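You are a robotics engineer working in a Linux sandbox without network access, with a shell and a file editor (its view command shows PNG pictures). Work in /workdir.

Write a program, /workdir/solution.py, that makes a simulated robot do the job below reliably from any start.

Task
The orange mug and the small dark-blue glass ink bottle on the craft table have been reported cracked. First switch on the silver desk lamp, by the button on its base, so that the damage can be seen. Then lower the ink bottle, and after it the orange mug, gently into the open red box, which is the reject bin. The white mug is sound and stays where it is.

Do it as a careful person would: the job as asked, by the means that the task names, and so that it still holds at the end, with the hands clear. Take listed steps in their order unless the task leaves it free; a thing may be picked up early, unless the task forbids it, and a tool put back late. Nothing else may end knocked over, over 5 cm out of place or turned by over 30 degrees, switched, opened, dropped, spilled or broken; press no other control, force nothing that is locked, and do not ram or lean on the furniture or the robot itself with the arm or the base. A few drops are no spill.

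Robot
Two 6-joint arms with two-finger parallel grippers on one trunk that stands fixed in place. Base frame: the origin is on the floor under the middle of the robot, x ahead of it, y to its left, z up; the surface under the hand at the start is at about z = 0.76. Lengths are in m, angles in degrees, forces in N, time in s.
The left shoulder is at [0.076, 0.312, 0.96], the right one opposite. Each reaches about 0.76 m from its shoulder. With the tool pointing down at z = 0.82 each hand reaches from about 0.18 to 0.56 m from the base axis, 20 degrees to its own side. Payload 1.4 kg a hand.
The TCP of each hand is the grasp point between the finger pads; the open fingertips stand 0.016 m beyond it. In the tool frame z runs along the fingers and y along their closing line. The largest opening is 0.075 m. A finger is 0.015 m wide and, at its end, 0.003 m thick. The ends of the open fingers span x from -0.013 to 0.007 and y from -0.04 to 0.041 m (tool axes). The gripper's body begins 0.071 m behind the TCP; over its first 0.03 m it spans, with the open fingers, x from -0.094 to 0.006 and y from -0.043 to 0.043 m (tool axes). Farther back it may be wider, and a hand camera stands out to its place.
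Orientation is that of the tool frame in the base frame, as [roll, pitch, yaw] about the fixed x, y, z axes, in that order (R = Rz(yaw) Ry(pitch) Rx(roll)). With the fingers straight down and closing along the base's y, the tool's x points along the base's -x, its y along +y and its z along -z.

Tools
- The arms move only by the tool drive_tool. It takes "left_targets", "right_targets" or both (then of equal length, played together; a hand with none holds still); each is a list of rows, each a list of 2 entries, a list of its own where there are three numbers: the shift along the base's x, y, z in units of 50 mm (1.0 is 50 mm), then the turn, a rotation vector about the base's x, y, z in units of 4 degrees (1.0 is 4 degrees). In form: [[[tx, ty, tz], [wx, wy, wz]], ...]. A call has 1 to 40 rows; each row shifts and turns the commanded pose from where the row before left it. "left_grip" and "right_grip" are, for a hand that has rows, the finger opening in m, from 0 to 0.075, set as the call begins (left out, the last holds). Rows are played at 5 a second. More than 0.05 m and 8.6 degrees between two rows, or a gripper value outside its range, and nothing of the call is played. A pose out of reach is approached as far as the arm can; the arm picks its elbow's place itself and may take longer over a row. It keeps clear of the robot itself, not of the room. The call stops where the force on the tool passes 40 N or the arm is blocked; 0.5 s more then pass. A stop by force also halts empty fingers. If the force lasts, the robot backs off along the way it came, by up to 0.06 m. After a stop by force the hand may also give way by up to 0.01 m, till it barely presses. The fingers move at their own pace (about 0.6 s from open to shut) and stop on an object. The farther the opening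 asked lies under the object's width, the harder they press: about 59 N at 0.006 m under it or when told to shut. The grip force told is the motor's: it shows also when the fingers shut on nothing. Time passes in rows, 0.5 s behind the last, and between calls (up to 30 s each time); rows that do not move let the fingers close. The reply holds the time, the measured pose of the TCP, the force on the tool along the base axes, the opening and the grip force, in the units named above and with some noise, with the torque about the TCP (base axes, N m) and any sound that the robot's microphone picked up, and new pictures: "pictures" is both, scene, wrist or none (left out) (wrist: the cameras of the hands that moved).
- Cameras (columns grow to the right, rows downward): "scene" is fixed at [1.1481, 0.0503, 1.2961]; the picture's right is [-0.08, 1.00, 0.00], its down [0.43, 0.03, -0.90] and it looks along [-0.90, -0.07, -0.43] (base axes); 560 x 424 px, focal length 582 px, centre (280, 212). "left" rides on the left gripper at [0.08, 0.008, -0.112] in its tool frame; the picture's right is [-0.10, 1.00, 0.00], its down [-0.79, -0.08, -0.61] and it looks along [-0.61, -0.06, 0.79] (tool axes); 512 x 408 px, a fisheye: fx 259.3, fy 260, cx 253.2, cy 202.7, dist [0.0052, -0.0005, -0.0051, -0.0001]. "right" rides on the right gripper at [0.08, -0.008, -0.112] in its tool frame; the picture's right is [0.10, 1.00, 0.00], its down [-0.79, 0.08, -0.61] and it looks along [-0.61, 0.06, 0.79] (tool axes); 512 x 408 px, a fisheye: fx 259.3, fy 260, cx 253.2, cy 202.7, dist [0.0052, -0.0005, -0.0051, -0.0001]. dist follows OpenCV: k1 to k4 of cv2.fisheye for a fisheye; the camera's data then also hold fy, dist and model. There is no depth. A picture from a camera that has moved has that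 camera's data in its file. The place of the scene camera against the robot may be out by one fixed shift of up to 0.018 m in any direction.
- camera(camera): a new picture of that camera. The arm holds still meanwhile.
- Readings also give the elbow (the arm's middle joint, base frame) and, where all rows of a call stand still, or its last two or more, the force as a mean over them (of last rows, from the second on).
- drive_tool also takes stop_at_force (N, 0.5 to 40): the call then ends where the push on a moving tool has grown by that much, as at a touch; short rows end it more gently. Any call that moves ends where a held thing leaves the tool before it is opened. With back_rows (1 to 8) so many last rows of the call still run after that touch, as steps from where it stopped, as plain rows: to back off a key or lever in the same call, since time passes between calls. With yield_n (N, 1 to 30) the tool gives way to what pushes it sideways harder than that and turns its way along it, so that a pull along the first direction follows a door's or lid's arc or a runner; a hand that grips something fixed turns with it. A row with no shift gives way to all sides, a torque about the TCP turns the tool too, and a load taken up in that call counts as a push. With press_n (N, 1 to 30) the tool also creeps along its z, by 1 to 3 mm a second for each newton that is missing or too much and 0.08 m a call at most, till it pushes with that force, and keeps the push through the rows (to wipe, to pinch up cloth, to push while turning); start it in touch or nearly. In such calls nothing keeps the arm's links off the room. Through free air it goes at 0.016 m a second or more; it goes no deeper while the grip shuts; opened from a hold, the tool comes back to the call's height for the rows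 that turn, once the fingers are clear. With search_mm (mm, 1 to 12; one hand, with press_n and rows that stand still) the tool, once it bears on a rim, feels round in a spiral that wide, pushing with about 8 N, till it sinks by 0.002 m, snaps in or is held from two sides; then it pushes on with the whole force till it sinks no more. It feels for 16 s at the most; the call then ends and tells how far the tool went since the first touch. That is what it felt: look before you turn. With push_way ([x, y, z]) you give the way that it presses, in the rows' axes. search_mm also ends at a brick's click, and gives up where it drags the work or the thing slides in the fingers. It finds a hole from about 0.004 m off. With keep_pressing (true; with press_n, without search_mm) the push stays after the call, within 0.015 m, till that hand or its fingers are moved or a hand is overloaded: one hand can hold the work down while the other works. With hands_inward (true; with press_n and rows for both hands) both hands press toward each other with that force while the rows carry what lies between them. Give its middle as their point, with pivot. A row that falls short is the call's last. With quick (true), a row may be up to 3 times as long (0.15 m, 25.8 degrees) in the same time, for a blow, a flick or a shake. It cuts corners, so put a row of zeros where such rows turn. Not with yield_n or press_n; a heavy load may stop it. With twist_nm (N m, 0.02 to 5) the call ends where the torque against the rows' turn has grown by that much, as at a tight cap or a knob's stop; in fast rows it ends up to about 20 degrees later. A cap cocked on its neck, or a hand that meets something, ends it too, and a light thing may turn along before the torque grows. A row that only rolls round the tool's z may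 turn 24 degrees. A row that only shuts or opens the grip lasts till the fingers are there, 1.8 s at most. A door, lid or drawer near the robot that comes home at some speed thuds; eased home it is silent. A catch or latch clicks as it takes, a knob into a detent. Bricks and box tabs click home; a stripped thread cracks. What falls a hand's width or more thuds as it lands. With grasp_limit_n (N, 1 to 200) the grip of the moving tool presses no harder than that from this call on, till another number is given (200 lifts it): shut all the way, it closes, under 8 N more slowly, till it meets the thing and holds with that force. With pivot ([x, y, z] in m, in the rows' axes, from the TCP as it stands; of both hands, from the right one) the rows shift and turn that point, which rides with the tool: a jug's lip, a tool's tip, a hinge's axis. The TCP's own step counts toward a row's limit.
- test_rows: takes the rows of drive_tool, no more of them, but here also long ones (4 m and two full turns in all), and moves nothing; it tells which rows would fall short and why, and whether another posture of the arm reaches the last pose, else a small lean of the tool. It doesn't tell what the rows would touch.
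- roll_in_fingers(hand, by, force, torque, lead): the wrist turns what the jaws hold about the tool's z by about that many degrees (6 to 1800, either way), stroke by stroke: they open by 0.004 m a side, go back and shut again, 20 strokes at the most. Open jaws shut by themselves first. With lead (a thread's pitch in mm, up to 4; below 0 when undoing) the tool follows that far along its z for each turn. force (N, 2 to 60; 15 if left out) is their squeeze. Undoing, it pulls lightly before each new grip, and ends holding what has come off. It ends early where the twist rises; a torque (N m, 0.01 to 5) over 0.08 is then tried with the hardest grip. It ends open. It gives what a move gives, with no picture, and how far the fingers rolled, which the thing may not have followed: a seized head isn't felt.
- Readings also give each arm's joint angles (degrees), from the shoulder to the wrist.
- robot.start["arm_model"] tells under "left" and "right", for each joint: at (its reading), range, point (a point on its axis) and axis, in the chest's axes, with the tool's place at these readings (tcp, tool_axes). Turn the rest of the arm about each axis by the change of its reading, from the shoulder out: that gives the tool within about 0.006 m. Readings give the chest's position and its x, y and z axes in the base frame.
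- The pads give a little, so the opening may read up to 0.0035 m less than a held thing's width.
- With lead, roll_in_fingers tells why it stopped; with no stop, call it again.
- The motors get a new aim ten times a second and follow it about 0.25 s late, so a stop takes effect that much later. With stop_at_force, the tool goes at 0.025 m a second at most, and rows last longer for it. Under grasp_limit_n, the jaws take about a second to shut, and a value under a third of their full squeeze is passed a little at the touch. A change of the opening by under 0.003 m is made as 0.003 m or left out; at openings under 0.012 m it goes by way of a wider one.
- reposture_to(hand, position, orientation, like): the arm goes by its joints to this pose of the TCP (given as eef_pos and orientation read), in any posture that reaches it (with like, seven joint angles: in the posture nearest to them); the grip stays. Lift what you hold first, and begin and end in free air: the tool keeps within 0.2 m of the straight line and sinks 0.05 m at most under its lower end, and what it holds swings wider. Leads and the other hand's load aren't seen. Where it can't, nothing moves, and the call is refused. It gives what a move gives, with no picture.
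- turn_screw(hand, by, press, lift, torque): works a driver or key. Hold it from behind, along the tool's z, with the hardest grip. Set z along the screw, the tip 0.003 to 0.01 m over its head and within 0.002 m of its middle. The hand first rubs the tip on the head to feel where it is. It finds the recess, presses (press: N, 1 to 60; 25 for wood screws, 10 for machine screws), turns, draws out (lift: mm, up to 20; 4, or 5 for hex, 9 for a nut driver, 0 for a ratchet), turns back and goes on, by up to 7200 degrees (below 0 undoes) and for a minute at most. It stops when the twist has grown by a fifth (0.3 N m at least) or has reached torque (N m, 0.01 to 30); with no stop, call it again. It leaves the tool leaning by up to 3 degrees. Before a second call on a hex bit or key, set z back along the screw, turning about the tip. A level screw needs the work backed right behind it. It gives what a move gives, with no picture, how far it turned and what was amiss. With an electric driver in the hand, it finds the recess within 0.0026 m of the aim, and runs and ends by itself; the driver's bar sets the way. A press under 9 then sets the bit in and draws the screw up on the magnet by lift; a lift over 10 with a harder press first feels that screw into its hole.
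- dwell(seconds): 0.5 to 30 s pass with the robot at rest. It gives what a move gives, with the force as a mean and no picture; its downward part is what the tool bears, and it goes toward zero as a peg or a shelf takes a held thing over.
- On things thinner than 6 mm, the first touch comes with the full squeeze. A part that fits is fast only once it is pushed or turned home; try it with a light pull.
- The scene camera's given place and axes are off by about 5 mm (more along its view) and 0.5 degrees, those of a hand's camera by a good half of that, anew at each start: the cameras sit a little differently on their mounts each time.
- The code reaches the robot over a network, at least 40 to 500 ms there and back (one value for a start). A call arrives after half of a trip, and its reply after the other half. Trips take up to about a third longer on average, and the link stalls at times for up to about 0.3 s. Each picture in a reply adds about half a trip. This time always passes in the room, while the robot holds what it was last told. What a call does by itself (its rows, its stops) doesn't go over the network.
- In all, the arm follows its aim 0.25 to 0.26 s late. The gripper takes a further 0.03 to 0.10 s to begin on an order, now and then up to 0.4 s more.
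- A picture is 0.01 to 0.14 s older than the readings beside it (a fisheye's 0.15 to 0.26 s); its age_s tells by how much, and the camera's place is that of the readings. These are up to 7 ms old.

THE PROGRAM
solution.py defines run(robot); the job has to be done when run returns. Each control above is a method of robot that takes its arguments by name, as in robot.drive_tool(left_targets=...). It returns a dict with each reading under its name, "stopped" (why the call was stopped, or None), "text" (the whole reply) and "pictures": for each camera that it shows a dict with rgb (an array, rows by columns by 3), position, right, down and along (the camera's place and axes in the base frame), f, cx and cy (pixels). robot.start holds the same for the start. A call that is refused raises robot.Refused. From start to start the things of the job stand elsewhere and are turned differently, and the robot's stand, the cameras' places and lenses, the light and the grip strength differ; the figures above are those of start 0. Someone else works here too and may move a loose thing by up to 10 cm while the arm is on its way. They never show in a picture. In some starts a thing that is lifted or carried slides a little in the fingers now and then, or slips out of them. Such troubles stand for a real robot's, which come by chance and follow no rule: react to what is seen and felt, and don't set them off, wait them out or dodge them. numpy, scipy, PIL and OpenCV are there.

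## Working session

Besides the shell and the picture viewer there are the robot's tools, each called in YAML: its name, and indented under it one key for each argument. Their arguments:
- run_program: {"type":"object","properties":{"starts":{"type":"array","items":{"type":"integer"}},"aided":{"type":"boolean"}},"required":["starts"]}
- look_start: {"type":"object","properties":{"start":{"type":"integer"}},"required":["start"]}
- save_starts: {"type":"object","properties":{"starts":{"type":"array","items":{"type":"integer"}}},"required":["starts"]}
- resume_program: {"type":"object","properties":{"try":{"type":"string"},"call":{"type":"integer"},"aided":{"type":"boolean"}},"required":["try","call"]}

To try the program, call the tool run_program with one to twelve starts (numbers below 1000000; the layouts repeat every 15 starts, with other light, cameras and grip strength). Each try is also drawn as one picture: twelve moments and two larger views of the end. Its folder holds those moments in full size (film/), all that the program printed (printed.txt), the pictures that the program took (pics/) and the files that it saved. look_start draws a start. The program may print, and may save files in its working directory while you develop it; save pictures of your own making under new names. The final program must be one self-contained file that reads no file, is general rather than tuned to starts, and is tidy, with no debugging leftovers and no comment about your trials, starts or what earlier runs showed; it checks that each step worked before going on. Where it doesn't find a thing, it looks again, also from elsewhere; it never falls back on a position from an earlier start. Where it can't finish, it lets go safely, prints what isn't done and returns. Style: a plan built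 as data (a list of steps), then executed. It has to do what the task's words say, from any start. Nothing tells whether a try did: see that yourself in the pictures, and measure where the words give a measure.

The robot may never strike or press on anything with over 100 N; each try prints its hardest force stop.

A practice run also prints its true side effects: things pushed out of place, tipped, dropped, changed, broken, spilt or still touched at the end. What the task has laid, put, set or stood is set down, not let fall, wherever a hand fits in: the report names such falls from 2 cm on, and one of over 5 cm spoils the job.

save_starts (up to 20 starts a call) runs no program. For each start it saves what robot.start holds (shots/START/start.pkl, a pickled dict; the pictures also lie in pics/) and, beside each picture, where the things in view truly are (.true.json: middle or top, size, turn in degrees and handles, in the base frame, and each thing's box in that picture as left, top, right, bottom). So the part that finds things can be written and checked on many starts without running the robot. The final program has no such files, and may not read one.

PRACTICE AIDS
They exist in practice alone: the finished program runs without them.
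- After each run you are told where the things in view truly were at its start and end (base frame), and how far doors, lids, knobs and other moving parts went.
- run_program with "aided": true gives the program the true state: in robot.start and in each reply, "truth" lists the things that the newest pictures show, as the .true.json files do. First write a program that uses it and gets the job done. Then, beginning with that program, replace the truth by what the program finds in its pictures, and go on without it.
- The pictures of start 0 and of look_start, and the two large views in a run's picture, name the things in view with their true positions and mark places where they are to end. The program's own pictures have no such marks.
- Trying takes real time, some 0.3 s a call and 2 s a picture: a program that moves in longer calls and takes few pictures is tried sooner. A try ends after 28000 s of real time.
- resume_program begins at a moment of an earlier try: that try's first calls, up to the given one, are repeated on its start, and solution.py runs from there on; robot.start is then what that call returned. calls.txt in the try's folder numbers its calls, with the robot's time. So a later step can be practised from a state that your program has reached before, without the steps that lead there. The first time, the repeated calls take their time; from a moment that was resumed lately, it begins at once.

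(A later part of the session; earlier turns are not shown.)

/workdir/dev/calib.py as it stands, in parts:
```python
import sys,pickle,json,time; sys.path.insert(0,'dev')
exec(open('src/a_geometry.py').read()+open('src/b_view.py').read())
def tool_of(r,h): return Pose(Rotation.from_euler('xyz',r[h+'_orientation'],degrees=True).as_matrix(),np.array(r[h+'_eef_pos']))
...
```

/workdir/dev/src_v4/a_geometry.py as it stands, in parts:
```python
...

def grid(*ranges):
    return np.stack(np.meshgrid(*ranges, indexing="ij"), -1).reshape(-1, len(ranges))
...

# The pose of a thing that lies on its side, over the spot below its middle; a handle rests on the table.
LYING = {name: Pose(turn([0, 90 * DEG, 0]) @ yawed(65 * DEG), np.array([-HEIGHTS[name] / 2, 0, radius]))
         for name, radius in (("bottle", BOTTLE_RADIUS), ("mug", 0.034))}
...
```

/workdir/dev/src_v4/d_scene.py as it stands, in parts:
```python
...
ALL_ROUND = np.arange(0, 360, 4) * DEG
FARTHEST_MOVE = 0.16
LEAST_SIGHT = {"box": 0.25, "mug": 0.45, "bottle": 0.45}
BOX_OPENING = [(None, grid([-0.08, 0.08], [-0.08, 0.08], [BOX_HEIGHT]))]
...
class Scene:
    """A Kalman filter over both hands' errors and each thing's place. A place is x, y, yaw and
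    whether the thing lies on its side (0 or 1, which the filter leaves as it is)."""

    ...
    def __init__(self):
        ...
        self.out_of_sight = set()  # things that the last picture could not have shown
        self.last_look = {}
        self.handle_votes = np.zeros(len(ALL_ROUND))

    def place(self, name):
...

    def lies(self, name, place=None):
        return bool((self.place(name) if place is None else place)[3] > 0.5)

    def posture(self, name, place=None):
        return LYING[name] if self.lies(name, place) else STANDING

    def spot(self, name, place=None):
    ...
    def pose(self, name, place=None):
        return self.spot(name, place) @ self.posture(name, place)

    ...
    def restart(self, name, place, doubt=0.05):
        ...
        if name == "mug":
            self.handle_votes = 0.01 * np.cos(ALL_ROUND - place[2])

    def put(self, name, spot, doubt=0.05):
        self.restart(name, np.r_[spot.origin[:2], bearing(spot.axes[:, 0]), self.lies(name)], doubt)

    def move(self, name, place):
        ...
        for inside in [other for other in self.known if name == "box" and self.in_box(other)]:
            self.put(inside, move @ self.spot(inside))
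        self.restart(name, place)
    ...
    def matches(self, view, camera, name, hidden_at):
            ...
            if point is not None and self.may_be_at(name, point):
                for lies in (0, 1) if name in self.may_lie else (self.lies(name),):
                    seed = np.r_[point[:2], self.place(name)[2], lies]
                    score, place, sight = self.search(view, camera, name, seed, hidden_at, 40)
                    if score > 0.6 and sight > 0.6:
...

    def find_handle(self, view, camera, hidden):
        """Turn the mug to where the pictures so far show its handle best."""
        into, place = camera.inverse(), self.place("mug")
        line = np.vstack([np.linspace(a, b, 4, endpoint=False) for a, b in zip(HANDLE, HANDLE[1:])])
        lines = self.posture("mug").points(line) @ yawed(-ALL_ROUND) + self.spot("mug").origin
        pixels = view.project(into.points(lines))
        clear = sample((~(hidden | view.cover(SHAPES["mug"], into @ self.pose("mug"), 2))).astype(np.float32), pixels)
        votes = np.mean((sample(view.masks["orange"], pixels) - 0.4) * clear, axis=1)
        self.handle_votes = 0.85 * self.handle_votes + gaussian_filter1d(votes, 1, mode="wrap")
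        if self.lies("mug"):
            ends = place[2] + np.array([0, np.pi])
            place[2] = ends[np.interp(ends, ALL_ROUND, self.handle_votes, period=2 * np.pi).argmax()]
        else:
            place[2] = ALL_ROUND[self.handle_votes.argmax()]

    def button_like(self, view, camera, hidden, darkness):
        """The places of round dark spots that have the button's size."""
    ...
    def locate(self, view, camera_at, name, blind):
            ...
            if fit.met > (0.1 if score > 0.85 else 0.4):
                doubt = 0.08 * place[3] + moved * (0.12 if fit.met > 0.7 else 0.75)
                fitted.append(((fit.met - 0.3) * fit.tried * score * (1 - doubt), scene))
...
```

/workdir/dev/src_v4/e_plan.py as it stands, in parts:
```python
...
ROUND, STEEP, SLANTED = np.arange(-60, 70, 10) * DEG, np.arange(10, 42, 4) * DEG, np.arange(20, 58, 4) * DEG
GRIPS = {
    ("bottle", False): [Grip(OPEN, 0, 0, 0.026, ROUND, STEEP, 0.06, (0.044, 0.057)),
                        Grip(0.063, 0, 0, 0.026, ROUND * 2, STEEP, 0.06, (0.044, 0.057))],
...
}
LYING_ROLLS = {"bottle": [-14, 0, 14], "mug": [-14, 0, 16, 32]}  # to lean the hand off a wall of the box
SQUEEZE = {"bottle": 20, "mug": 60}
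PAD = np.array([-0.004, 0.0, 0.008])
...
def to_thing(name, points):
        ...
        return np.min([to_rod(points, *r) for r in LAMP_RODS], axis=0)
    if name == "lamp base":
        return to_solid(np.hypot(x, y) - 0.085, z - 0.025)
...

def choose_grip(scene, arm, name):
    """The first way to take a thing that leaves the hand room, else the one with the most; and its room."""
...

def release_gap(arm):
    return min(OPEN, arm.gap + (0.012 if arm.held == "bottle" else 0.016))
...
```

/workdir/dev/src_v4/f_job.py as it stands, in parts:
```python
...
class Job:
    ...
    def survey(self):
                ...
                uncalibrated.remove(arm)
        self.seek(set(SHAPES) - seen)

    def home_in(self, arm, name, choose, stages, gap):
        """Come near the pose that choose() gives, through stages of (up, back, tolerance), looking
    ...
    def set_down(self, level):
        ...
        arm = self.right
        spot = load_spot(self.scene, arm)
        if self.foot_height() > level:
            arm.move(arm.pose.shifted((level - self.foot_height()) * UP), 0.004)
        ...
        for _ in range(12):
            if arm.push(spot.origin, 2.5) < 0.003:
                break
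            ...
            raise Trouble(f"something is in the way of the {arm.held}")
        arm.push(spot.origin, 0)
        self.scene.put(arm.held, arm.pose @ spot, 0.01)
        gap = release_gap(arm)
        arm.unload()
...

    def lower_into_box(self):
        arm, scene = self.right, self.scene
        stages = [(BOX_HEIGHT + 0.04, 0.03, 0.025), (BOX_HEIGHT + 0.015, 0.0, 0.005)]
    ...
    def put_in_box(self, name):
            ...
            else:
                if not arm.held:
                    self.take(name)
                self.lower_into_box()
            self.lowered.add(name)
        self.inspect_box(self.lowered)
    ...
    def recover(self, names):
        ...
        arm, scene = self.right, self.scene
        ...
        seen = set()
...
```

```bash
cd /workdir && cat > /tmp/e1.py <<'E'
import sys; sys.path.insert(0,'dev')
from ed import *
between('src/a_geometry.py', "\n# The pose of a thing that lies on its side", None, '''LYING_RADII = {"mug": 0.034, "bottle": BOTTLE_RADIUS}


def posture(name, side):
    """A thing's pose over the spot below it. It stands (side 0), or it lies along the spot's x with
    any handle resting on the table to the left (1) or to the right (-1)."""
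    if not side:
        return Pose(np.eye(3), np.zeros(3))
    return Pose(turn([0, 90 * DEG, 0]) @ yawed(side * 65 * DEG), np.array([-HEIGHTS[name] / 2, 0, LYING_RADII[name]]))
''')
edit('src/d_scene.py',
('''A place is x, y, yaw and
    whether the thing lies on its side (0 or 1, which the filter leaves as it is)."""''',
 '''A place is x, y, yaw and
    the side of the thing's posture, which the filter leaves as it is."""'''),
('''        self.last_look = {}
        self.handle_votes = np.zeros(len(ALL_ROUND))
''','''        self.free_spots = np.zeros((0, 3))  # where the table is known to have room for a thing
        self.last_look = {}
        self.handle_votes = np.zeros((2, len(ALL_ROUND)))
'''),
('''    def lies(self, name, place=None):
        return bool((self.place(name) if place is None else place)[3] > 0.5)

    def posture(self, name, place=None):
        return LYING[name] if self.lies(name, place) else STANDING
''','''    def side(self, name, place=None):
        return round(float((self.place(name) if place is None else place)[3]))

    def lies(self, name, place=None):
        return self.side(name, place) != 0
'''),
("self.spot(name, place) @ self.posture(name, place)", "self.spot(name, place) @ posture(name, self.side(name, place))"),
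('''            self.handle_votes = 0.01 * np.cos(ALL_ROUND - place[2])

    def put(self, name, spot, doubt=0.05):
        self.restart(name, np.r_[spot.origin[:2], bearing(spot.axes[:, 0]), self.lies(name)], doubt)
''','''            self.handle_votes = 0.01 * (np.cos(ALL_ROUND - place[2]) + place[3] * SIDES[:, None])

    def put(self, name, pose, doubt=0.05):
        """Take a thing to have been let go in this pose."""
        handle, _, axis = pose.axes.T
        if axis[2] > 0.7:
            place = np.r_[pose.origin[:2], bearing(handle), 0]
        else:
            place = np.r_[pose.point(UP * HEIGHTS[name] / 2)[:2], bearing(axis), np.copysign(1, np.cross(axis, handle)[2])]
        self.restart(name, place, doubt)
'''),
("self.put(inside, move @ self.spot(inside))", "self.put(inside, move @ self.pose(inside))"),
('''                for lies in (0, 1) if name in self.may_lie else (self.lies(name),):
                    seed = np.r_[point[:2], self.place(name)[2], lies]
''','''                for side in (0, self.side(name) or 1) if name in self.may_lie else (self.side(name),):
                    seed = np.r_[point[:2], self.place(name)[2], side]
'''),
("doubt = 0.08 * place[3] + moved", "doubt = 0.08 * self.lies(name, place) + moved"),
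("FARTHEST_MOVE = 0.16\n", "SIDES = np.array([-1, 1])\nFARTHEST_MOVE = 0.16\n"),
)
between('src/d_scene.py', "    def find_handle(", "    def button_like(", '''    def find_handle(self, view, camera, hidden):
        """Turn the mug to where the pictures so far show its handle best. As the handle sits nearer
        the rim than the foot, it also tells the ends of a lying mug apart."""
        into, place, lies = camera.inverse(), self.place("mug"), self.lies("mug")
        line = np.vstack([np.linspace(a, b, 4, endpoint=False) for a, b in zip(HANDLE, HANDLE[1:])])
        lines = np.array([posture("mug", side).points(line) @ yawed(-ALL_ROUND) for side in SIDES * lies])
        pixels = view.project(into.points(lines + self.spot("mug").origin))
        clear = sample((~(hidden | view.cover(SHAPES["mug"], into @ self.pose("mug"), 2))).astype(np.float32), pixels)
        votes = np.mean((sample(view.masks["orange"], pixels) - 0.4) * clear, axis=-1)
        self.handle_votes = 0.85 * self.handle_votes + gaussian_filter1d(votes, 1, mode="wrap")
        yaws = place[2] + np.array([0, np.pi]) if lies else ALL_ROUND
        votes = [np.interp(yaws, ALL_ROUND, row, period=2 * np.pi) for row in self.handle_votes]
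        side, yaw = np.unravel_index(np.argmax(votes), np.shape(votes))
        place[2:] = yaws[yaw], SIDES[side] * lies

''')

edit('src/e_plan.py',
('''GRIPS = {
''','''RIGHTING = {name: [Grip(opening, along, 0, height, [heading], [lean * DEG], 0.06, gaps)
                   for heading, lean in ((np.pi, 48), (0, -38))]  # these let the hand turn a lying thing upright
            for name, opening, along, height, gaps in (("bottle", 0.068, -0.007, 0.023, (0.044, 0.057)),
                                                       ("mug", OPEN, 0.004, 0.033, (0.06, 0.073)))}
GRIPS = {
'''),
('''LYING_ROLLS = {"bottle": [-14, 0, 14], "mug": [-14, 0, 16, 32]}  # to lean the hand off a wall of the box
''',''),
)
between('src/e_plan.py', "def choose_grip(", "def release_gap(", '''def far_room(scene, poses):
    """How far a low hand keeps off the back of the table, which is strewn with other things."""
    points = poses.points(hand_balls(OPEN)[:, :3])
    return scene.free_spots[:, 0].max() + 0.07 - np.max(points[..., 0] * (points[..., 2] < TABLE + 0.12), axis=-1)


def choose_grip(scene, arm, name):
    """The first way to take a thing that leaves the hand room, else the one with the most; and its room."""
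    for grip in RIGHTING[name] * scene.lies(name):
        pose, room = choose_grasp(scene, arm, name, grip)
        if min(room, far_room(scene, pose)) > 0.008:
            return grip, room
    grips = GRIPS[name, scene.lies(name)]
    rooms = [choose_grasp(scene, arm, name, grip)[1] for grip in grips]
    best = np.argmax(np.minimum(rooms, 0.004))
    return grips[best], rooms[best]


def choose_spot(scene, arm):
    """Where to stand the load in the box; the bottle leaves as much room as it can for the mug."""
    box = scene.pose("box")
    spots = np.arange(-0.042, 0.043, 0.007)
    options = grid(spots, spots, np.arange(-180, 180, 10) * DEG)
    turns = wrapped(scene.place("box")[2] + options[:, 2] - arm.outward(box.origin))
    options, turns = options[np.abs(turns) < 75 * DEG], turns[np.abs(turns) < 75 * DEG]
    tool = arm.hold.inverse()
    yaws = arm.outward(box.origin) + turns - heading_of(tool)
    loads = Pose(yawed(yaws), box.points(np.c_[options[:, :2], np.full(len(options), BOX_WALL)]))
    merit, enough = -0.002 * np.abs(turns), 0.016
    if arm.held == "bottle":
        mug_spots = loads.inverse().points(box.points(grid([-0.03, 0.03], [-0.03, 0.03], [0.03])))
        merit, enough = merit + 0.25 * to_thing("bottle", mug_spots).max(axis=1), 0.012
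    return best_pose(scene, arm, loads @ tool, release_gap(arm), 0.04, merit, enough=enough)


def choose_rest(scene, arm):
    """Where to put a fallen thing on the table: on its foot if the hold allows, else lying so that
    a righting grip can be had."""
    name, upright = arm.held, arm.hold.axes[2, 2] < -0.5
    options = grid(np.arange(len(scene.free_spots)), np.arange(-180, 180, 10) * DEG)
    spots = Pose(yawed(options[:, 1]), scene.free_spots[options[:, 0].astype(int)])
    poses = spots @ posture(name, 0 if upright else scene.side(name)) @ arm.hold.inverse()
    merit = np.minimum(far_room(scene, poses), 0) - 0.004 * np.abs(wrapped(heading_of(poses) - arm.outward(spots.origin)))
    if not upright:
        rooms = []
        for grip in RIGHTING[name]:
            axes = tool_axes(grip.headings[0], grip.leans[0])
            grasps = spots @ Pose(axes, [grip.along, 0, grip.height] - axes @ PAD)
            rooms.append(np.min([*clearance(scene, arm, grasps, OPEN), far_room(scene, grasps)], axis=0))
        merit += 2 * np.minimum(np.max(rooms, axis=0), 0.025)
    return best_pose(scene, arm, poses, release_gap(arm), 0.06, merit)


''')
edit('src/a_geometry.py', ('''def grid(''', '''def heading_of(tool):
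    return bearing(np.cross(tool.axes[..., 1], UP))


def grid('''))

edit('src/f_job.py',
('''        self.seek(set(SHAPES) - seen)
''','''        self.seek(set(SHAPES) - seen)
        self.scene.free_spots = np.linspace(self.scene.spot("bottle").origin, self.scene.spot("mug").origin, 5)
'''),
('''        spot = load_spot(self.scene, arm)
''','''        middle = arm.hold.point(UP * HEIGHTS[arm.held] / 2)
'''),
("if arm.push(spot.origin, 2.5) < 0.003:", "if arm.push(middle, 2.5) < 0.003:"),
('''        arm.push(spot.origin, 0)
        self.scene.put(arm.held, arm.pose @ spot, 0.01)
''','''        arm.push(middle, 0)
        self.scene.put(arm.held, arm.pose @ arm.hold, 0.01)
'''),
('''    def lower_into_box(self):
''','''    def fetch(self, name):
        """Get a thing into the fingers. If it has fallen over, first stand it on the table again."""
        arm, scene = self.right, self.scene
        for _ in range(4):
            if not arm.held:
                self.take(name)
            if not scene.lies(name):
                return
            goal = self.home_in(arm, None, lambda: choose_rest(scene, arm), [(0.08, 0.0, 0.01)], None)
            self.descend(arm, goal.shifted(0.018 * UP))
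            self.set_down(0.0)
            scene.may_lie.add(name)
        raise Trouble(f"the {name} does not stand")

    def lower_into_box(self):
'''),
('''                if not arm.held:
                    self.take(name)
                self.lower_into_box()
''','''                self.fetch(name)
                self.lower_into_box()
'''),
("& set(LYING)\n", "& set(LYING_RADII)\n"),
)
E
python3 /tmp/e1.py && ./build.sh && cat > dev/t_plan4.py <<'E'
# fallen things: how many holds until they stand, and the least room on the way
from fake import *
import clean
from multiprocessing import Pool
name=sys.argv[1]
def one(a_):
    n,k=a_; r=np.random.default_rng(n*100+k)
    f=Fake(n); j=Job(f); sc=true_scene(n); a=j.right
    sc.free_spots=np.linspace(sc.spot("bottle").origin, sc.spot("mug").origin, 5)
    home=Pose(tool_axes(.2,.4),np.array([.33,-.08,1.03]))
    put(a,home)
    if name=='mug':
        g=choose_grip(sc,a,'bottle')[0]; p,room=choose_grasp(sc,a,'bottle',g); put(a,p)
        a.held,a.hold,a.gap='bottle',p.inverse()@sc.pose('bottle'),.051; sc.known.discard('bottle')
        p,room=choose_spot(sc,a); put(a,p); sc.put('bottle',p@a.hold); a.held=None
    m0=sc.place(name).copy()
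    for _ in range(100):
        an=r.uniform(-np.pi,np.pi); d=r.uniform(.02,.1); sc.restart(name,np.r_[m0[:2]+d*np.array([np.cos(an),np.sin(an)]),r.uniform(-np.pi,np.pi),r.choice([-1,1])])
        b=load_balls(name); pts=sc.pose(name).points(b[:,:3])
        if not sc.in_box(name) and min((to_thing(s,sc.pose(nm).inverse().points(pts))-b[:,3]).min() for s,nm in(('box','box'),('lamp base','lamp'),('mug','mug')) if nm!=name)>0: break
    pl=sc.place(name).copy(); log=[]; least=1
    for h in range(4):
        put(a,home); a.gap=OPEN
        g=choose_grip(sc,a,name)[0]; p,r1=choose_grasp(sc,a,name,g); put(a,p); least=min(least,r1); log.append(f"take {desc(p)} r{r1*1000:.0f}")
        a.held,a.hold,a.gap=name,p.inverse()@sc.pose(name),{'mug':.0695,'bottle':.051}[name]; sc.known.discard(name)
        if not sc.lies(name): break
        put(a,p.shifted(0.11*UP))
        p2,r2=choose_rest(sc,a); least=min(least,r2); log.append(f"rest {desc(p2)} r{r2*1000:.0f} far{far_room(sc,p2)*1000:.0f}")
        route=choose_route(sc,a,p2.shifted(.08*UP)); legs=list(zip([a.pose]+route,route))
        ps=stack([x.moved(x.step_to(y)*s) for x,y in legs for s in np.linspace(0,1,9)]); ro,sl=clearance(sc,a,ps,a.gap); log.append(f"route{len(route)} {ro.min()*1000:.0f}/{sl.min()*1000:.0f}")
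        sc.put(name,p2@a.hold); a.held=None
    return n,k,h,least*1000,pl,log
if __name__=='__main__':
    with Pool(2) as p: R=p.map(one,[(n,k) for n in [0,1,2,3,4,5,6,7,23,9,10,11,12,13,14] for k in range(8)])
    A=np.array([r[2:4] for r in R]); print(len(A),'holds',np.bincount(A[:,0].astype(int)),'ok',((A[:,1]>-3)&(A[:,0]<3)).sum(),'>4',((A[:,1]>4)&(A[:,0]<3)).sum(),np.percentile(A[:,1],[10,25,50]).round(0))
    for r in R:
        if '-a' in sys.argv or '-v' in sys.argv and (r[3]<3 or r[2]==3): print(r[0],r[1],(r[4]*[1000,1000,57.3,1]).round(0),' | '.join(r[5]))
E
cd dev && export OMP_NUM_THREADS=1 && python3 t_plan4.py mug -v | cut -c1-330; python3 t_plan4.py bottle -v | cut -c1-330
```

```text
1536 solution.py
120 holds [ 0 11 79 30] ok 77 >4 66 [-5.  4. 11.]
0 1 [ 638.   64. -128.    1.] take [0.632 0.057 0.796] h52 l52 r-18 | rest [0.418 0.061 0.814] h149 l42 r30 far160 | route2 24/16 | take [0.394 0.075 0.835] h46 l20 r24
0 2 [545.  13. 113.  -1.] take [0.545 0.007 0.801] h113 l19 r14 | rest [0.423 0.055 0.801] h140 l19 r5 far147 | route1 27/-248 | take [0.41  0.068 0.795] h-40 l48 r28 | rest [0.421 0.059 0.818] h-65 l42 r-13 far83 | route1 35/-175 | take [0.436 0.035 0.835] h46 l20 r20
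0 3 [509.  36. 108.   1.] take [0.508 0.031 0.801] h108 l19 r31 | rest [0.423 0.055 0.801] h140 l19 r26 far147 | route2 20/9 | take [0.41  0.068 0.795] h-40 l48 r28 | rest [0.421 0.059 0.818] h-65 l42 r-13 far83 | route1 35/-175 | take [0.436 0.035 0.835] h46 l20 r22
0 5 [494.  40. -33.  -1.] take [0.488 0.042 0.8  ] h-33 l20 r20 | rest [0.416 0.065 0.8  ] h-60 l20 r24 far126 | route1 37/-255 | take [0.423 0.055 0.8  ] h120 l18 r33 | rest [0.417 0.055 0.8  ] h60 l18 r20 far117 | route2 24/-75 | take [0.414 0.049 0.795] h60 l48 r12 | rest [0.419 0.061 0.818] h155 l42 r30 far162 | route1 43/23
0 7 [549.  17. -20.  -1.] take [0.541 0.019 0.798] h-20 l40 r27 | rest [0.414 0.065 0.798] h-40 l40 r29 far140 | route1 29/-105 | take [0.415 0.063 0.801] h-40 l13 r20 | rest [0.417 0.065 0.801] h-70 l13 r19 far126 | route1 49/2 | take [0.422 0.055 0.801] h110 l14 r29 | rest [0.415 0.058 0.801] h20 l14 r17 far101 | route2 21/-97
2 1 [527.   4. 165.  -1.] take [0.522 0.004 0.801] h-15 l19 r21 | rest [ 0.317 -0.045  0.801] h40 l19 r21 far74 | route2 4/-167 | take [ 0.315 -0.044  0.8  ] h40 l18 r18 | rest [ 0.32  -0.046  0.8  ] h90 l18 r18 far125 | route1 23/44 | take [ 0.32  -0.046  0.801] h90 l14 r21 | rest [ 0.32  -0.046  0.801] h90 l14 r18 far124 | rou
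2 4 [522.  -1.  43.   1.] take [ 0.517 -0.005  0.8  ] h43 l20 r29 | rest [ 0.322 -0.046  0.8  ] h110 l20 r19 far116 | route2 13/-195 | take [ 0.322 -0.045  0.801] h110 l10 r29 | rest [ 0.322 -0.045  0.801] h110 l10 r19 far120 | route1 24/27 | take [ 0.322 -0.045  0.801] h110 l10 r29 | rest [ 0.322 -0.045  0.801] h110 l10 r19 far
2 6 [454. -44.  -5.   1.] take [ 0.448 -0.044  0.801] h-5 l10 r25 | rest [ 0.322 -0.045  0.801] h110 l10 r19 far120 | route2 25/16 | take [ 0.322 -0.045  0.801] h110 l10 r29 | rest [ 0.322 -0.045  0.801] h110 l10 r19 far120 | route1 24/27 | take [ 0.322 -0.045  0.801] h110 l10 r29 | rest [ 0.322 -0.045  0.801] h110 l10 r19 far12
2 7 [449. -79. 138.   1.] take [ 0.445 -0.075  0.801] h-42 l10 r28 | rest [ 0.32  -0.045  0.801] h90 l10 r15 far125 | route2 14/16 | take [ 0.32  -0.046  0.801] h90 l14 r21 | rest [ 0.32  -0.046  0.801] h90 l14 r18 far125 | route1 14/34 | take [ 0.32  -0.046  0.801] h90 l14 r21 | rest [ 0.32  -0.046  0.801] h90 l14 r18 far125 | 
4 1 [471.  60.   1.  -1.] take [0.464 0.06  0.8  ] h1 l22 r15 | rest [0.425 0.056 0.8  ] h140 l22 r5 far118 | route2 9/-198 | take [0.41  0.068 0.795] h-40 l48 r28 | rest [0.54  0.079 0.818] h-85 l42 r-6 far-5 | route2 36/-175 | take [0.545 0.051 0.833] h10 l36 r20
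4 3 [577.  37. 100.   1.] take [0.576 0.03  0.8  ] h100 l30 r25 | rest [0.423 0.054 0.8  ] h140 l30 r22 far144 | route1 24/-126 | take [0.41  0.068 0.795] h-40 l48 r28 | rest [0.54  0.079 0.818] h-85 l42 r-6 far-5 | route2 36/-175 | take [0.554 0.055 0.833] h30 l36 r21
4 5 [534. -18. -70.   1.] take [ 0.534 -0.023  0.801] h110 l13 r1 | rest [0.416 0.056 0.801] h60 l13 r13 far118 | route2 15/-352 | take [0.414 0.049 0.795] h60 l48 r10 | rest [0.419 0.061 0.818] h145 l42 r17 far155 | route1 39/7 | take [0.394 0.075 0.835] h46 l20 r21
4 6 [536.   7. -25.   1.] take [0.529 0.01  0.798] h-25 l38 r4 | rest [0.414 0.065 0.798] h-40 l38 r6 far135 | route1 36/-111 | take [0.415 0.063 0.801] h-40 l13 r24 | rest [0.416 0.063 0.801] h-50 l13 r8 far114 | route1 50/15 | take [0.423 0.055 0.801] h130 l13 r34 | rest [0.416 0.056 0.801] h60 l13 r13 far118 | route2 15/14 | 
4 7 [505.  50. 119.   1.] take [0.506 0.044 0.801] h119 l21 r20 | rest [0.423 0.055 0.801] h140 l21 r29 far141 | route1 7/9 | take [0.41  0.068 0.795] h-40 l48 r28 | rest [0.54  0.079 0.818] h-85 l42 r-6 far-5 | route2 36/-175 | take [0.554 0.055 0.833] h30 l36 r21
5 0 [520.  16.  52.  -1.] take [0.516 0.011 0.8  ] h52 l22 r19 | rest [ 0.321 -0.047  0.8  ] h100 l22 r0 far119 | route2 3/-207 | take [ 0.321 -0.045  0.801] h100 l10 r18 | rest [ 0.321 -0.045  0.801] h100 l10 r0 far121 | route1 3/29 | take [ 0.321 -0.045  0.801] h100 l10 r18 | rest [ 0.321 -0.045  0.801] h100 l10 r0 far121 | ro
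5 1 [368. -18. -29.  -1.] take [ 0.362 -0.016  0.8  ] h-29 l25 r3 | rest [ 0.322 -0.047  0.8  ] h100 l25 r0 far110 | route2 3/36 | take [ 0.321 -0.045  0.801] h100 l10 r18 | rest [ 0.321 -0.045  0.801] h100 l10 r0 far121 | route1 3/29 | take [ 0.321 -0.045  0.801] h100 l10 r18 | rest [ 0.321 -0.045  0.801] h100 l10 r0 far121 | r
5 2 [ 488.  -36. -128.   -1.] take [ 0.485 -0.04   0.801] h52 l10 r33 | rest [ 0.316 -0.037  0.801] h-40 l10 r-0 far88 | route2 8/-114 | take [ 0.314 -0.034  0.798] h-40 l39 r11 | rest [ 0.44  -0.024  0.813] h-77 l52 r4 far-20 | route2 21/10 | take [ 0.45  -0.048  0.835] h34 l20 r20
5 3 [473. -41.  74.   1.] take [ 0.472 -0.047  0.801] h74 l14 r19 | rest [ 0.321 -0.046  0.801] h100 l14 r0 far120 | route2 3/17 | take [ 0.321 -0.045  0.801] h100 l10 r18 | rest [ 0.321 -0.045  0.801] h100 l10 r0 far121 | route1 3/29 | take [ 0.321 -0.045  0.801] h100 l10 r18 | rest [ 0.321 -0.045  0.801] h100 l10 r0 far121 | r
5 4 [507. -44. 107.   1.] take [ 0.509 -0.05   0.8  ] h107 l20 r53 | rest [ 0.321 -0.046  0.8  ] h100 l20 r0 far119 | route2 3/-152 | take [ 0.321 -0.045  0.801] h100 l10 r18 | rest [ 0.321 -0.045  0.801] h100 l10 r0 far121 | route1 3/29 | take [ 0.321 -0.045  0.801] h100 l10 r18 | rest [ 0.321 -0.045  0.801] h100 l10 r0 far121 
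5 5 [479. -95.  63.  -1.] take [ 0.477 -0.099  0.801] h63 l10 r32 | rest [ 0.321 -0.045  0.801] h100 l10 r0 far121 | route2 3/16 | take [ 0.321 -0.045  0.801] h100 l10 r18 | rest [ 0.321 -0.045  0.801] h100 l10 r0 far121 | route1 3/29 | take [ 0.321 -0.045  0.801] h100 l10 r18 | rest [ 0.321 -0.045  0.801] h100 l10 r0 far121 | r
5 6 [456. -68. -15.   1.] take [ 0.45  -0.067  0.801] h-15 l10 r35 | rest [ 0.321 -0.045  0.801] h100 l10 r0 far121 | route2 3/18 | take [ 0.321 -0.045  0.801] h100 l10 r18 | rest [ 0.321 -0.045  0.801] h100 l10 r0 far121 | route1 3/29 | take [ 0.321 -0.045  0.801] h100 l10 r18 | rest [ 0.321 -0.045  0.801] h100 l10 r0 far121 | 
5 7 [444. -59.  35.   1.] take [ 0.44  -0.062  0.801] h35 l10 r35 | rest [ 0.321 -0.045  0.801] h100 l10 r0 far121 | route2 3/18 | take [ 0.321 -0.045  0.801] h100 l10 r18 | rest [ 0.321 -0.045  0.801] h100 l10 r0 far121 | route1 3/29 | take [ 0.321 -0.045  0.801] h100 l10 r18 | rest [ 0.321 -0.045  0.801] h100 l10 r0 far121 | r
7 1 [626. -57. -51.   1.] take [ 0.62  -0.052  0.799] h-51 l36 r20 | rest [0.465 0.015 0.799] h-60 l36 r13 far152 | route1 36/10 | take [0.472 0.005 0.801] h120 l13 r37 | rest [0.468 0.005 0.801] h80 l13 r21 far130 | route2 20/14 | take [ 0.468 -0.002  0.795] h80 l48 r8 | rest [0.469 0.011 0.818] h145 l42 r17 far155 | route1 42/
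7 2 [564.   6.  29.  -1.] take [0.558 0.002 0.799] h29 l28 r9 | rest [0.475 0.004 0.799] h130 l28 r4 far87 | route2 9/-212 | take [0.473 0.005 0.801] h130 l13 r24 | rest [0.473 0.006 0.801] h140 l13 r5 far136 | route1 48/12 | take [0.46  0.018 0.795] h-40 l48 r28 | rest [0.469 0.011 0.818] h135 l42 r11 far151 | route2 28/-28 | t
7 3 [669.  10.   0.   1.] take [0.66  0.01  0.795] h0 l56 r33 | rest [0.464 0.017 0.795] h-50 l56 r8 far153 | route2 25/0 | take [0.473 0.005 0.801] h130 l13 r24 | rest [0.468 0.005 0.801] h80 l13 r21 far130 | route2 21/12 | take [ 0.468 -0.002  0.795] h80 l48 r8 | rest [0.469 0.011 0.818] h145 l42 r17 far155 | route1 42/21 | ta
7 4 [655. -30.  66.  -1.] take [ 0.65  -0.036  0.799] h66 l39 r1 | rest [0.472 0.003 0.799] h130 l39 r-1 far126 | route1 17/-273 | take [0.473 0.005 0.801] h130 l13 r24 | rest [0.473 0.006 0.801] h140 l13 r5 far136 | route1 48/12 | take [0.46  0.018 0.795] h-40 l48 r28 | rest [0.469 0.011 0.818] h135 l42 r11 far151 | route2 28/-
7 5 [562. -53. 131.   1.] take [ 0.557 -0.047  0.798] h-49 l37 r18 | rest [0.5   0.011 0.813] h-83 l54 r-23 far81 | route2 8/-119 | take [ 0.51  -0.013  0.835] h34 l20 r22
7 6 [536.  23.   5.  -1.] take [0.53  0.019 0.8  ] h5 l35 r21 | rest [0.465 0.014 0.8  ] h-70 l35 r10 far152 | route1 27/8 | take [0.472 0.004 0.8  ] h110 l20 r29 | rest [0.464 0.009 0.8  ] h10 l20 r16 far133 | route2 24/-103 | take [0.458 0.008 0.795] h10 l48 r17 | rest [0.499 0.016 0.818] h145 l42 r19 far125 | route2 33/17 | t
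23 3 [522.  71. -13.   1.] take [0.514 0.072 0.799] h-13 l33 r27 | rest [0.364 0.064 0.799] h-40 l33 r6 far144 | route2 20/-127 | take [0.374 0.057 0.801] h140 l10 r32 | rest [0.365 0.063 0.801] h-30 l10 r10 far89 | route2 24/5 | take [0.359 0.066 0.795] h-30 l48 r31 | rest [0.369 0.061 0.818] h145 l42 r12 far155 | route2 25/9 |
23 5 [ 563.   65. -134.    1.] take [0.558 0.06  0.799] h46 l33 r-3 | rest [0.396 0.067 0.813] h153 l58 r10 far130 | route2 19/-432 | take [0.377 0.083 0.834] h46 l28 r21
23 7 [533.  -8. -64.  -1.] take [ 0.534 -0.013  0.801] h116 l13 r26 | rest [0.371 0.055 0.801] h110 l13 r19 far131 | route2 28/-310 | take [0.372 0.055 0.801] h110 l10 r27 | rest [0.365 0.059 0.801] h10 l10 r13 far100 | route2 13/11 | take [0.358 0.058 0.795] h10 l48 r18 | rest [0.369 0.061 0.818] h145 l42 r12 far155 | route1 29
9 6 [531.  10.  75.   1.] take [0.529 0.004 0.8  ] h75 l25 r16 | rest [0.374 0.004 0.8  ] h130 l25 r17 far100 | route2 15/5 | take [0.362 0.02  0.795] h-50 l48 r18 | rest [0.49  0.029 0.818] h-75 l42 r-5 far-24 | route2 29/-132 | take [0.503 0.003 0.835] h40 l20 r23
11 0 [458. -86.  82.  -1.] take [ 0.458 -0.091  0.801] h82 l14 r21 | rest [ 0.365 -0.037  0.801] h-30 l14 r29 far76 | route2 31/22 | take [ 0.365 -0.037  0.801] h-30 l10 r33 | rest [ 0.365 -0.037  0.801] h-30 l10 r29 far71 | route1 39/23 | take [ 0.365 -0.037  0.801] h-30 l10 r33 | rest [ 0.365 -0.037  0.801] h-30 l10 r29 far71 
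11 4 [453. -59.  56.  -1.] take [ 0.449 -0.065  0.8  ] h56 l18 r20 | rest [ 0.365 -0.037  0.8  ] h-30 l18 r29 far100 | route2 11/32 | take [ 0.365 -0.037  0.801] h-30 l10 r33 | rest [ 0.365 -0.037  0.801] h-30 l10 r29 far71 | route1 39/23 | take [ 0.365 -0.037  0.801] h-30 l10 r33 | rest [ 0.365 -0.037  0.801] h-30 l10 r29 far71
11 5 [444. -83. -50.   1.] take [ 0.441 -0.078  0.801] h-50 l14 r24 | rest [ 0.372 -0.045  0.801] h110 l14 r19 far101 | route2 28/16 | take [ 0.372 -0.045  0.801] h110 l10 r29 | rest [ 0.373 -0.044  0.801] h130 l10 r29 far106 | route1 24/23 | take [ 0.362 -0.03   0.795] h-50 l48 r25 | rest [ 0.369 -0.039  0.818] h125 l42 r12 far
12 0 [530.  42.  66.   1.] take [0.526 0.036 0.799] h66 l27 r19 | rest [0.425 0.055 0.799] h140 l27 r15 far45 | route1 21/-22 | take [0.41  0.068 0.795] h-40 l48 r28 | rest [0.421 0.059 0.818] h-55 l42 r-8 far34 | route1 35/-176 | take [0.436 0.035 0.835] h46 l20 r20
12 1 [539.  18. -90.   1.] take [0.537 0.012 0.801] h90 l21 r23 | rest [0.439 0.047 0.801] h80 l21 r22 far88 | route1 26/-179 | take [0.44  0.046 0.8  ] h80 l20 r23 | rest [0.414 0.057 0.8  ] h30 l20 r18 far86 | route1 22/18 | take [0.409 0.054 0.795] h30 l48 r16 | rest [0.44  0.053 0.818] h145 l42 r22 far99 | route1 28/8 | take
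12 2 [ 460.   16. -158.   -1.] take [0.454 0.015 0.801] h22 l16 r15 | rest [0.439 0.047 0.801] h80 l16 r22 far76 | route2 26/-116 | take [0.44  0.046 0.8  ] h80 l20 r23 | rest [0.414 0.057 0.8  ] h30 l20 r18 far86 | route1 31/18 | take [0.409 0.054 0.795] h30 l48 r16 | rest [0.462 0.046 0.818] h145 l42 r17 far78 | route2 28/10 |
12 5 [496.  59.  96.   1.] take [0.495 0.052 0.8  ] h96 l23 r21 | rest [0.425 0.055 0.8  ] h140 l23 r20 far90 | route2 18/-184 | take [0.41  0.068 0.795] h-40 l48 r28 | rest [0.421 0.059 0.818] h-55 l42 r-8 far34 | route1 35/-176 | take [0.436 0.035 0.835] h46 l20 r20
13 0 [519.  -0.  12.  -1.] take [ 0.513 -0.002  0.8  ] h12 l20 r34 | rest [0.374 0.005 0.8  ] h130 l20 r4 far91 | route2 23/-208 | take [0.362 0.02  0.795] h-50 l48 r18 | rest [0.394 0.006 0.818] h-85 l42 r-6 far66 | route1 27/-133 | take [0.371 0.027 0.835] h40 l24 r21
13 4 [379.  26.  81.   1.] take [0.378 0.019 0.8  ] h81 l22 r23 | rest [0.374 0.005 0.8  ] h130 l22 r13 far90 | route2 13/21 | take [0.362 0.02  0.795] h-50 l48 r18 | rest [0.394 0.006 0.818] h-85 l42 r-6 far66 | route1 27/-133 | take [ 0.407 -0.019  0.835] h40 l20 r26
13 6 [476.  21. 169.   1.] take [0.47  0.019 0.801] h-11 l26 r16 | rest [0.392 0.002 0.801] h50 l26 r14 far17 | route2 19/20 | take [0.389 0.003 0.8  ] h50 l22 r20 | rest [0.458 0.002 0.8  ] h-10 l22 r19 far16 | route2 20/25 | take [0.452 0.003 0.795] h-10 l48 r14 | rest [0.369 0.011 0.818] h135 l42 r26 far126 | route2 14/7 | ta
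13 7 [545. -20.  88.   1.] take [ 0.544 -0.026  0.8  ] h88 l21 r29 | rest [0.374 0.004 0.8  ] h130 l21 r13 far99 | route2 19/-224 | take [0.362 0.02  0.795] h-50 l48 r18 | rest [0.394 0.006 0.818] h-85 l42 r-6 far66 | route1 27/-133 | take [ 0.407 -0.019  0.835] h40 l20 r26
14 2 [542. -35. 101.  -1.] take [ 0.542 -0.042  0.8  ] h101 l23 r23 | rest [ 0.374 -0.046  0.8  ] h130 l23 r3 far122 | route2 10/-97 | take [ 0.362 -0.03   0.795] h-50 l48 r25 | rest [ 0.369 -0.039  0.818] h125 l42 r10 far148 | route2 21/5 | take [ 0.346 -0.022  0.835] h40 l20 r18
14 3 [514. -40. -99.  -1.] take [ 0.513 -0.047  0.8  ] h81 l22 r20 | rest [ 0.363 -0.041  0.8  ] h10 l22 r3 far136 | route2 12/12 | take [ 0.363 -0.04   0.799] h10 l30 r16 | rest [ 0.363 -0.04   0.799] h10 l30 r16 far147 | route1 24/36 | take [ 0.363 -0.04   0.799] h10 l30 r16 | rest [ 0.363 -0.04   0.799] h10 l30 r16 far147 | r
14 4 [ 475.  -80. -147.   -1.] take [ 0.47  -0.083  0.801] h33 l10 r33 | rest [ 0.372 -0.045  0.801] h110 l10 r11 far120 | route2 10/18 | take [ 0.372 -0.045  0.801] h110 l10 r29 | rest [ 0.372 -0.045  0.801] h110 l10 r11 far120 | route1 12/23 | take [ 0.372 -0.045  0.801] h110 l10 r29 | rest [ 0.372 -0.045  0.801] h110 l10 r11 
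14 7 [575.  27. 138.   1.] take [0.577 0.02  0.8  ] h138 l35 r19 | rest [ 0.369 -0.047  0.8  ] h110 l35 r11 far149 | route2 7/11 | take [ 0.372 -0.045  0.801] h110 l10 r29 | rest [ 0.372 -0.045  0.801] h110 l10 r11 far120 | route1 12/23 | take [ 0.372 -0.045  0.801] h110 l10 r29 | rest [ 0.372 -0.045  0.801] h110 l10 r11 far120 
120 holds [ 0 23 84 13] ok 99 >4 83 [-0.  5. 11.]
0 0 [384. 146.  38.  -1.] take [0.37  0.135 0.784] h38 l18 r33 | rest [0.433 0.049 0.784] h140 l18 r11 far76 | route2 13/-62 | take [0.419 0.061 0.785] h-40 l48 r27 | rest [0.42  0.06  0.797] h-55 l42 r-14 far71 | route1 15/-110 | take [0.414 0.06  0.793] h-4 l14 r20
0 1 [440.  10. 118.   1.] take [0.434 0.007 0.791] h28 l22 r1 | rest [0.42  0.053 0.791] h90 l22 r3 far127 | route2 15/20 | take [0.418 0.06  0.785] h0 l48 r34 | rest [0.42  0.06  0.797] h145 l42 r25 far156 | route1 25/11 | take [0.414 0.06  0.793] h-4 l14 r20
0 2 [423.  16. 113.  -1.] take [0.43  0.001 0.785] h113 l14 r4 | rest [0.433 0.049 0.785] h140 l14 r12 far119 | route1 13/-26 | take [0.419 0.061 0.785] h-40 l48 r27 | rest [0.42  0.06  0.797] h-55 l42 r-14 far71 | route1 15/-110 | take [0.414 0.06  0.793] h-4 l14 r20
0 5 [372.  43. -33.  -1.] take [0.358 0.052 0.785] h-33 l14 r23 | rest [0.433 0.049 0.785] h140 l14 r12 far119 | route1 13/-26 | take [0.419 0.061 0.785] h-40 l48 r27 | rest [0.42  0.06  0.797] h-55 l42 r-14 far71 | route1 15/-110 | take [0.414 0.06  0.793] h-4 l14 r20
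0 7 [384. 136. -12.   1.] take [0.366 0.139 0.783] h-12 l30 r27 | rest [0.408 0.074 0.783] h-50 l30 r14 far120 | route1 23/-180 | take [0.416 0.064 0.785] h130 l10 r28 | rest [0.426 0.059 0.785] h-10 l10 r7 far92 | route2 16/-127 | take [0.418 0.06  0.785] h-10 l48 r34 | rest [0.42  0.06  0.797] h145 l42 r25 far156 | route1 24/9
1 7 [396.   9. -30.   1.] take [0.38  0.018 0.782] h-30 l34 r20 | rest [0.358 0.024 0.782] h-50 l34 r24 far134 | route1 27/11 | take [0.366 0.014 0.785] h130 l10 r28 | rest [0.376 0.011 0.785] h10 l10 r11 far89 | route2 13/18 | take [0.368 0.01  0.785] h10 l48 r29 | rest [0.37  0.01  0.797] h135 l42 r23 far150 | route1 24/11 | t
2 2 [352. -86. 114.  -1.] take [ 0.347 -0.088  0.792] h24 l10 r5 | rest [ 0.323 -0.044  0.792] h130 l10 r26 far124 | route2 24/25 | take [ 0.323 -0.037  0.784] h40 l22 r15 | rest [ 0.32  -0.036  0.784] h90 l22 r17 far125 | route1 26/51 | take [ 0.32  -0.042  0.785] h90 l48 r8 | rest [ 0.32  -0.04   0.797] h125 l42 r8 far147 | ro
3 0 [404.  19.   6.  -1.] take [0.386 0.017 0.783] h6 l26 r20 | rest [0.358 0.074 0.783] h-50 l26 r26 far111 | route1 33/3 | take [0.366 0.064 0.785] h130 l10 r27 | rest [0.375 0.057 0.785] h-30 l10 r13 far78 | route2 31/11 | take [0.369 0.061 0.785] h-30 l48 r31 | rest [0.4   0.046 0.797] h145 l42 r21 far122 | route2 28/16 | ta
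5 0 [269.  -1.  10.  -1.] take [ 0.252 -0.004  0.785] h10 l10 r4 | rest [ 0.323 -0.056  0.785] h100 l10 r9 far119 | route2 13/34 | take [ 0.323 -0.056  0.785] h100 l10 r9 | rest [ 0.323 -0.056  0.785] h100 l10 r9 far119 | route1 13/33 | take [ 0.323 -0.056  0.785] h100 l10 r9 | rest [ 0.323 -0.056  0.785] h100 l10 r9 far119 | ro
5 1 [249. -38. -29.  -1.] take [ 0.246 -0.043  0.792] h61 l10 r6 | rest [ 0.345 -0.035  0.792] h0 l10 r-0 far80 | route2 14/30 | take [ 0.35  -0.032  0.782] h90 l34 r1 | rest [ 0.322 -0.043  0.792] h125 l56 r3 far145 | route2 9/0 | take [ 0.321 -0.046  0.793] h96 l14 r20
5 2 [288. -79. 113.   1.] take [ 0.283 -0.081  0.792] h23 l10 r5 | rest [ 0.32  -0.045  0.792] h90 l10 r20 far125 | route2 19/36 | take [ 0.32  -0.046  0.792] h90 l14 r20 | rest [ 0.32  -0.046  0.792] h90 l14 r21 far125 | route1 20/36 | take [ 0.32  -0.046  0.792] h90 l14 r20 | rest [ 0.32  -0.046  0.792] h90 l14 r21 far125 | ro
5 4 [298. -42.  34.  -1.] take [ 0.301 -0.046  0.792] h124 l10 r1 | rest [ 0.345 -0.035  0.792] h-0 l10 r-0 far80 | route2 14/29 | take [ 0.35  -0.032  0.782] h90 l34 r1 | rest [ 0.322 -0.043  0.792] h125 l56 r3 far145 | route2 9/0 | take [ 0.321 -0.046  0.793] h96 l14 r20
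5 5 [ 275.   22. -174.   -1.] take [0.276 0.016 0.792] h96 l10 r18 | rest [ 0.32  -0.045  0.792] h90 l10 r20 far125 | route2 19/31 | take [ 0.32  -0.046  0.792] h90 l14 r20 | rest [ 0.32  -0.046  0.792] h90 l14 r21 far125 | route1 20/36 | take [ 0.32  -0.046  0.792] h90 l14 r20 | rest [ 0.32  -0.046  0.792] h90 l14 r21 far125 | 
5 6 [300. -51. 164.  -1.] take [ 0.299 -0.056  0.792] h74 l10 r1 | rest [ 0.32  -0.045  0.792] h90 l10 r20 far125 | route1 19/36 | take [ 0.32  -0.046  0.792] h90 l14 r20 | rest [ 0.32  -0.046  0.792] h90 l14 r21 far125 | route1 20/36 | take [ 0.32  -0.046  0.792] h90 l14 r20 | rest [ 0.32  -0.046  0.792] h90 l14 r21 far125 | ro
5 7 [291. -42.  25.  -1.] take [ 0.293 -0.047  0.792] h115 l10 r8 | rest [ 0.345 -0.035  0.792] h0 l10 r-0 far80 | route2 14/30 | take [ 0.35  -0.032  0.782] h90 l34 r1 | rest [ 0.322 -0.043  0.792] h125 l56 r3 far145 | route2 9/0 | take [ 0.321 -0.046  0.793] h96 l14 r20
6 7 [426. -87.   9.  -1.] take [ 0.407 -0.09   0.782] h9 l34 r17 | rest [ 0.429 -0.056  0.782] h120 l34 r12 far99 | route1 48/22 | take [ 0.419 -0.039  0.785] h-60 l48 r23 | rest [ 0.42  -0.04   0.797] h-85 l42 r-19 far114 | route1 14/-99 | take [ 0.415 -0.044  0.792] h34 l18 r20
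7 4 [536. -50.  66.  -1.] take [ 0.529 -0.066  0.784] h66 l18 r15 | rest [ 0.481 -0.003  0.784] h130 l18 r13 far90 | route1 37/-113 | take [0.469 0.011 0.785] h-50 l48 r24 | rest [0.5   0.015 0.797] h-75 l42 r-14 far66 | route1 15/-221 | take [0.494 0.011 0.791] h34 l30 r21
7 5 [496.   5.  55.   1.] take [ 0.486 -0.01   0.784] h55 l22 r7 | rest [ 0.481 -0.004  0.784] h130 l22 r11 far86 | route1 34/-140 | take [0.469 0.011 0.785] h-50 l48 r24 | rest [0.5   0.015 0.797] h-75 l42 r-14 far66 | route1 15/-221 | take [0.494 0.011 0.791] h34 l30 r21
7 7 [496. -44. 101.  -1.] take [ 0.491 -0.045  0.792] h11 l10 r0 | rest [0.469 0.005 0.792] h80 l10 r16 far112 | route2 16/-94 | take [0.468 0.01  0.785] h-10 l48 r27 | rest [0.47  0.01  0.797] h145 l42 r30 far153 | route1 27/25 | take [0.465 0.006 0.792] h34 l18 r20
23 3 [402.  51. -13.   1.] take [0.383 0.055 0.782] h-13 l38 r12 | rest [0.355 0.072 0.782] h-40 l38 r28 far143 | route1 34/7 | take [0.366 0.064 0.785] h140 l10 r31 | rest [0.376 0.061 0.785] h10 l10 r11 far89 | route2 12/10 | take [0.368 0.06  0.785] h10 l48 r24 | rest [0.4   0.065 0.797] h155 l42 r16 far128 | route1 26/26 | t
12 0 [444.  73.  66.   1.] take [0.437 0.076 0.79 ] h-24 l30 r9 | rest [0.416 0.054 0.79 ] h60 l30 r2 far88 | route2 13/-112 | take [0.419 0.061 0.785] h-30 l48 r31 | rest [0.42  0.06  0.797] h145 l42 r30 far119 | route2 28/11 | take [0.413 0.059 0.791] h6 l30 r21
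12 3 [357.  35.   4.  -1.] take [0.339 0.034 0.784] h4 l18 r23 | rest [0.433 0.049 0.784] h140 l18 r5 far39 | route1 16/-64 | take [0.419 0.061 0.785] h-40 l48 r27 | rest [0.42  0.06  0.797] h-75 l42 r-21 far62 | route1 13/-111 | take [0.413 0.059 0.791] h6 l30 r21
12 4 [433.  90. 124.  -1.] take [0.443 0.075 0.784] h124 l22 r5 | rest [0.434 0.049 0.784] h140 l22 r-0 far34 | route1 10/-269 | take [0.419 0.061 0.785] h-40 l48 r27 | rest [0.42  0.06  0.797] h-75 l42 r-21 far62 | route1 13/-111 | take [0.413 0.059 0.791] h6 l30 r21
12 6 [379. -21.  48.  -1.] take [ 0.383 -0.025  0.792] h138 l10 r19 | rest [0.415 0.063 0.792] h-30 l10 r-1 far55 | route1 30/3 | take [0.414 0.064 0.79 ] h-30 l26 r23 | rest [0.414 0.064 0.79 ] h-30 l26 r21 far93 | route1 34/6 | take [0.414 0.064 0.79 ] h-30 l26 r23 | rest [0.414 0.064 0.79 ] h-30 l26 r21 far93 | route1 34/6 | 
13 3 [ 387.   36. -148.   -1.] take [0.389 0.032 0.792] h122 l10 r6 | rest [0.368 0.005 0.792] h70 l10 r3 far77 | route2 5/12 | take [0.368 0.011 0.785] h-20 l48 r17 | rest [0.37  0.01  0.797] h135 l42 r23 far125 | route2 26/11 | take [0.365 0.01  0.793] h-4 l10 r11
13 5 [281.  12. -82.  -1.] take [0.28  0.018 0.785] h98 l10 r38 | rest [0.376 0.009 0.785] h-10 l10 r-0 far65 | route2 25/29 | take [0.368 0.01  0.785] h-10 l48 r15 | rest [0.37  0.01  0.797] h135 l42 r23 far125 | route1 21/11 | take [0.365 0.01  0.793] h-4 l10 r11
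13 6 [337. -10.  18.  -1.] take [ 0.339 -0.015  0.792] h108 l10 r27 | rest [0.365 0.01  0.792] h0 l10 r8 far85 | route2 22/26 | take [0.365 0.01  0.792] h0 l10 r11 | rest [0.365 0.01  0.792] h0 l10 r8 far85 | route1 17/23 | take [0.365 0.01  0.792] h0 l10 r11 | rest [0.365 0.01  0.792] h0 l10 r8 far85 | route1 17/23 | take [0.36
14 0 [320. -21. 161.   1.] take [ 0.324 -0.022  0.784] h-19 l18 r16 | rest [ 0.374 -0.043  0.784] h-40 l18 r1 far88 | route1 19/32 | take [ 0.369 -0.039  0.785] h-40 l48 r25 | rest [ 0.37  -0.04   0.797] h135 l42 r23 far150 | route2 29/20 | take [ 0.37  -0.046  0.793] h90 l14 r20
14 1 [318.  31. -52.   1.] take [0.314 0.036 0.785] h128 l10 r23 | rest [ 0.374 -0.044  0.785] h-40 l10 r-0 far79 | route2 19/23 | take [ 0.369 -0.039  0.785] h-40 l48 r25 | rest [ 0.37  -0.04   0.797] h135 l42 r23 far150 | route2 29/20 | take [ 0.37  -0.046  0.793] h90 l14 r20
14 2 [422. -55. 101.  -1.] take [ 0.417 -0.056  0.792] h11 l10 r-2 | rest [ 0.369 -0.045  0.792] h80 l10 r15 far112 | route2 16/26 | take [ 0.368 -0.04   0.785] h-10 l48 r11 | rest [ 0.37  -0.04   0.797] h135 l42 r23 far150 | route1 21/23 | take [ 0.37  -0.046  0.793] h90 l14 r20
14 4 [338. -94. -43.  -1.] take [ 0.332 -0.1    0.789] h47 l34 r5 | rest [ 0.362 -0.041  0.789] h10 l34 r9 far152 | route1 22/46 | take [ 0.369 -0.034  0.785] h100 l10 r19 | rest [ 0.374 -0.044  0.785] h-40 l10 r-0 far79 | route2 14/27 | take [ 0.369 -0.039  0.785] h-40 l48 r25 | rest [ 0.37  -0.04   0.797] h135 l42 r23 far150 |
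14 5 [ 387.  -51. -111.   -1.] take [ 0.389 -0.047  0.784] h69 l22 r0 | rest [ 0.374 -0.042  0.784] h-30 l22 r2 far95 | route1 20/37 | take [ 0.369 -0.039  0.785] h-30 l48 r19 | rest [ 0.37  -0.04   0.797] h135 l42 r23 far150 | route2 29/23 | take [ 0.37  -0.046  0.793] h90 l14 r20
14 6 [ 305.  -60. -108.    1.] take [ 0.307 -0.055  0.785] h72 l10 r17 | rest [ 0.374 -0.044  0.785] h-40 l10 r-0 far79 | route1 19/30 | take [ 0.369 -0.039  0.785] h-40 l48 r25 | rest [ 0.37  -0.04   0.797] h135 l42 r23 far150 | route2 29/20 | take [ 0.37  -0.046  0.793] h90 l14 r20
14 7 [358. -19.   5.  -1.] take [ 0.341 -0.02   0.784] h5 l18 r20 | rest [ 0.376 -0.056  0.784] h110 l18 r15 far113 | route1 22/35 | take [ 0.376 -0.055  0.785] h110 l10 r24 | rest [ 0.38  -0.053  0.785] h130 l10 r8 far117 | route1 20/26 | take [ 0.369 -0.039  0.785] h-50 l48 r24 | rest [ 0.37  -0.04   0.797] h125 l42 r8 far147 
```

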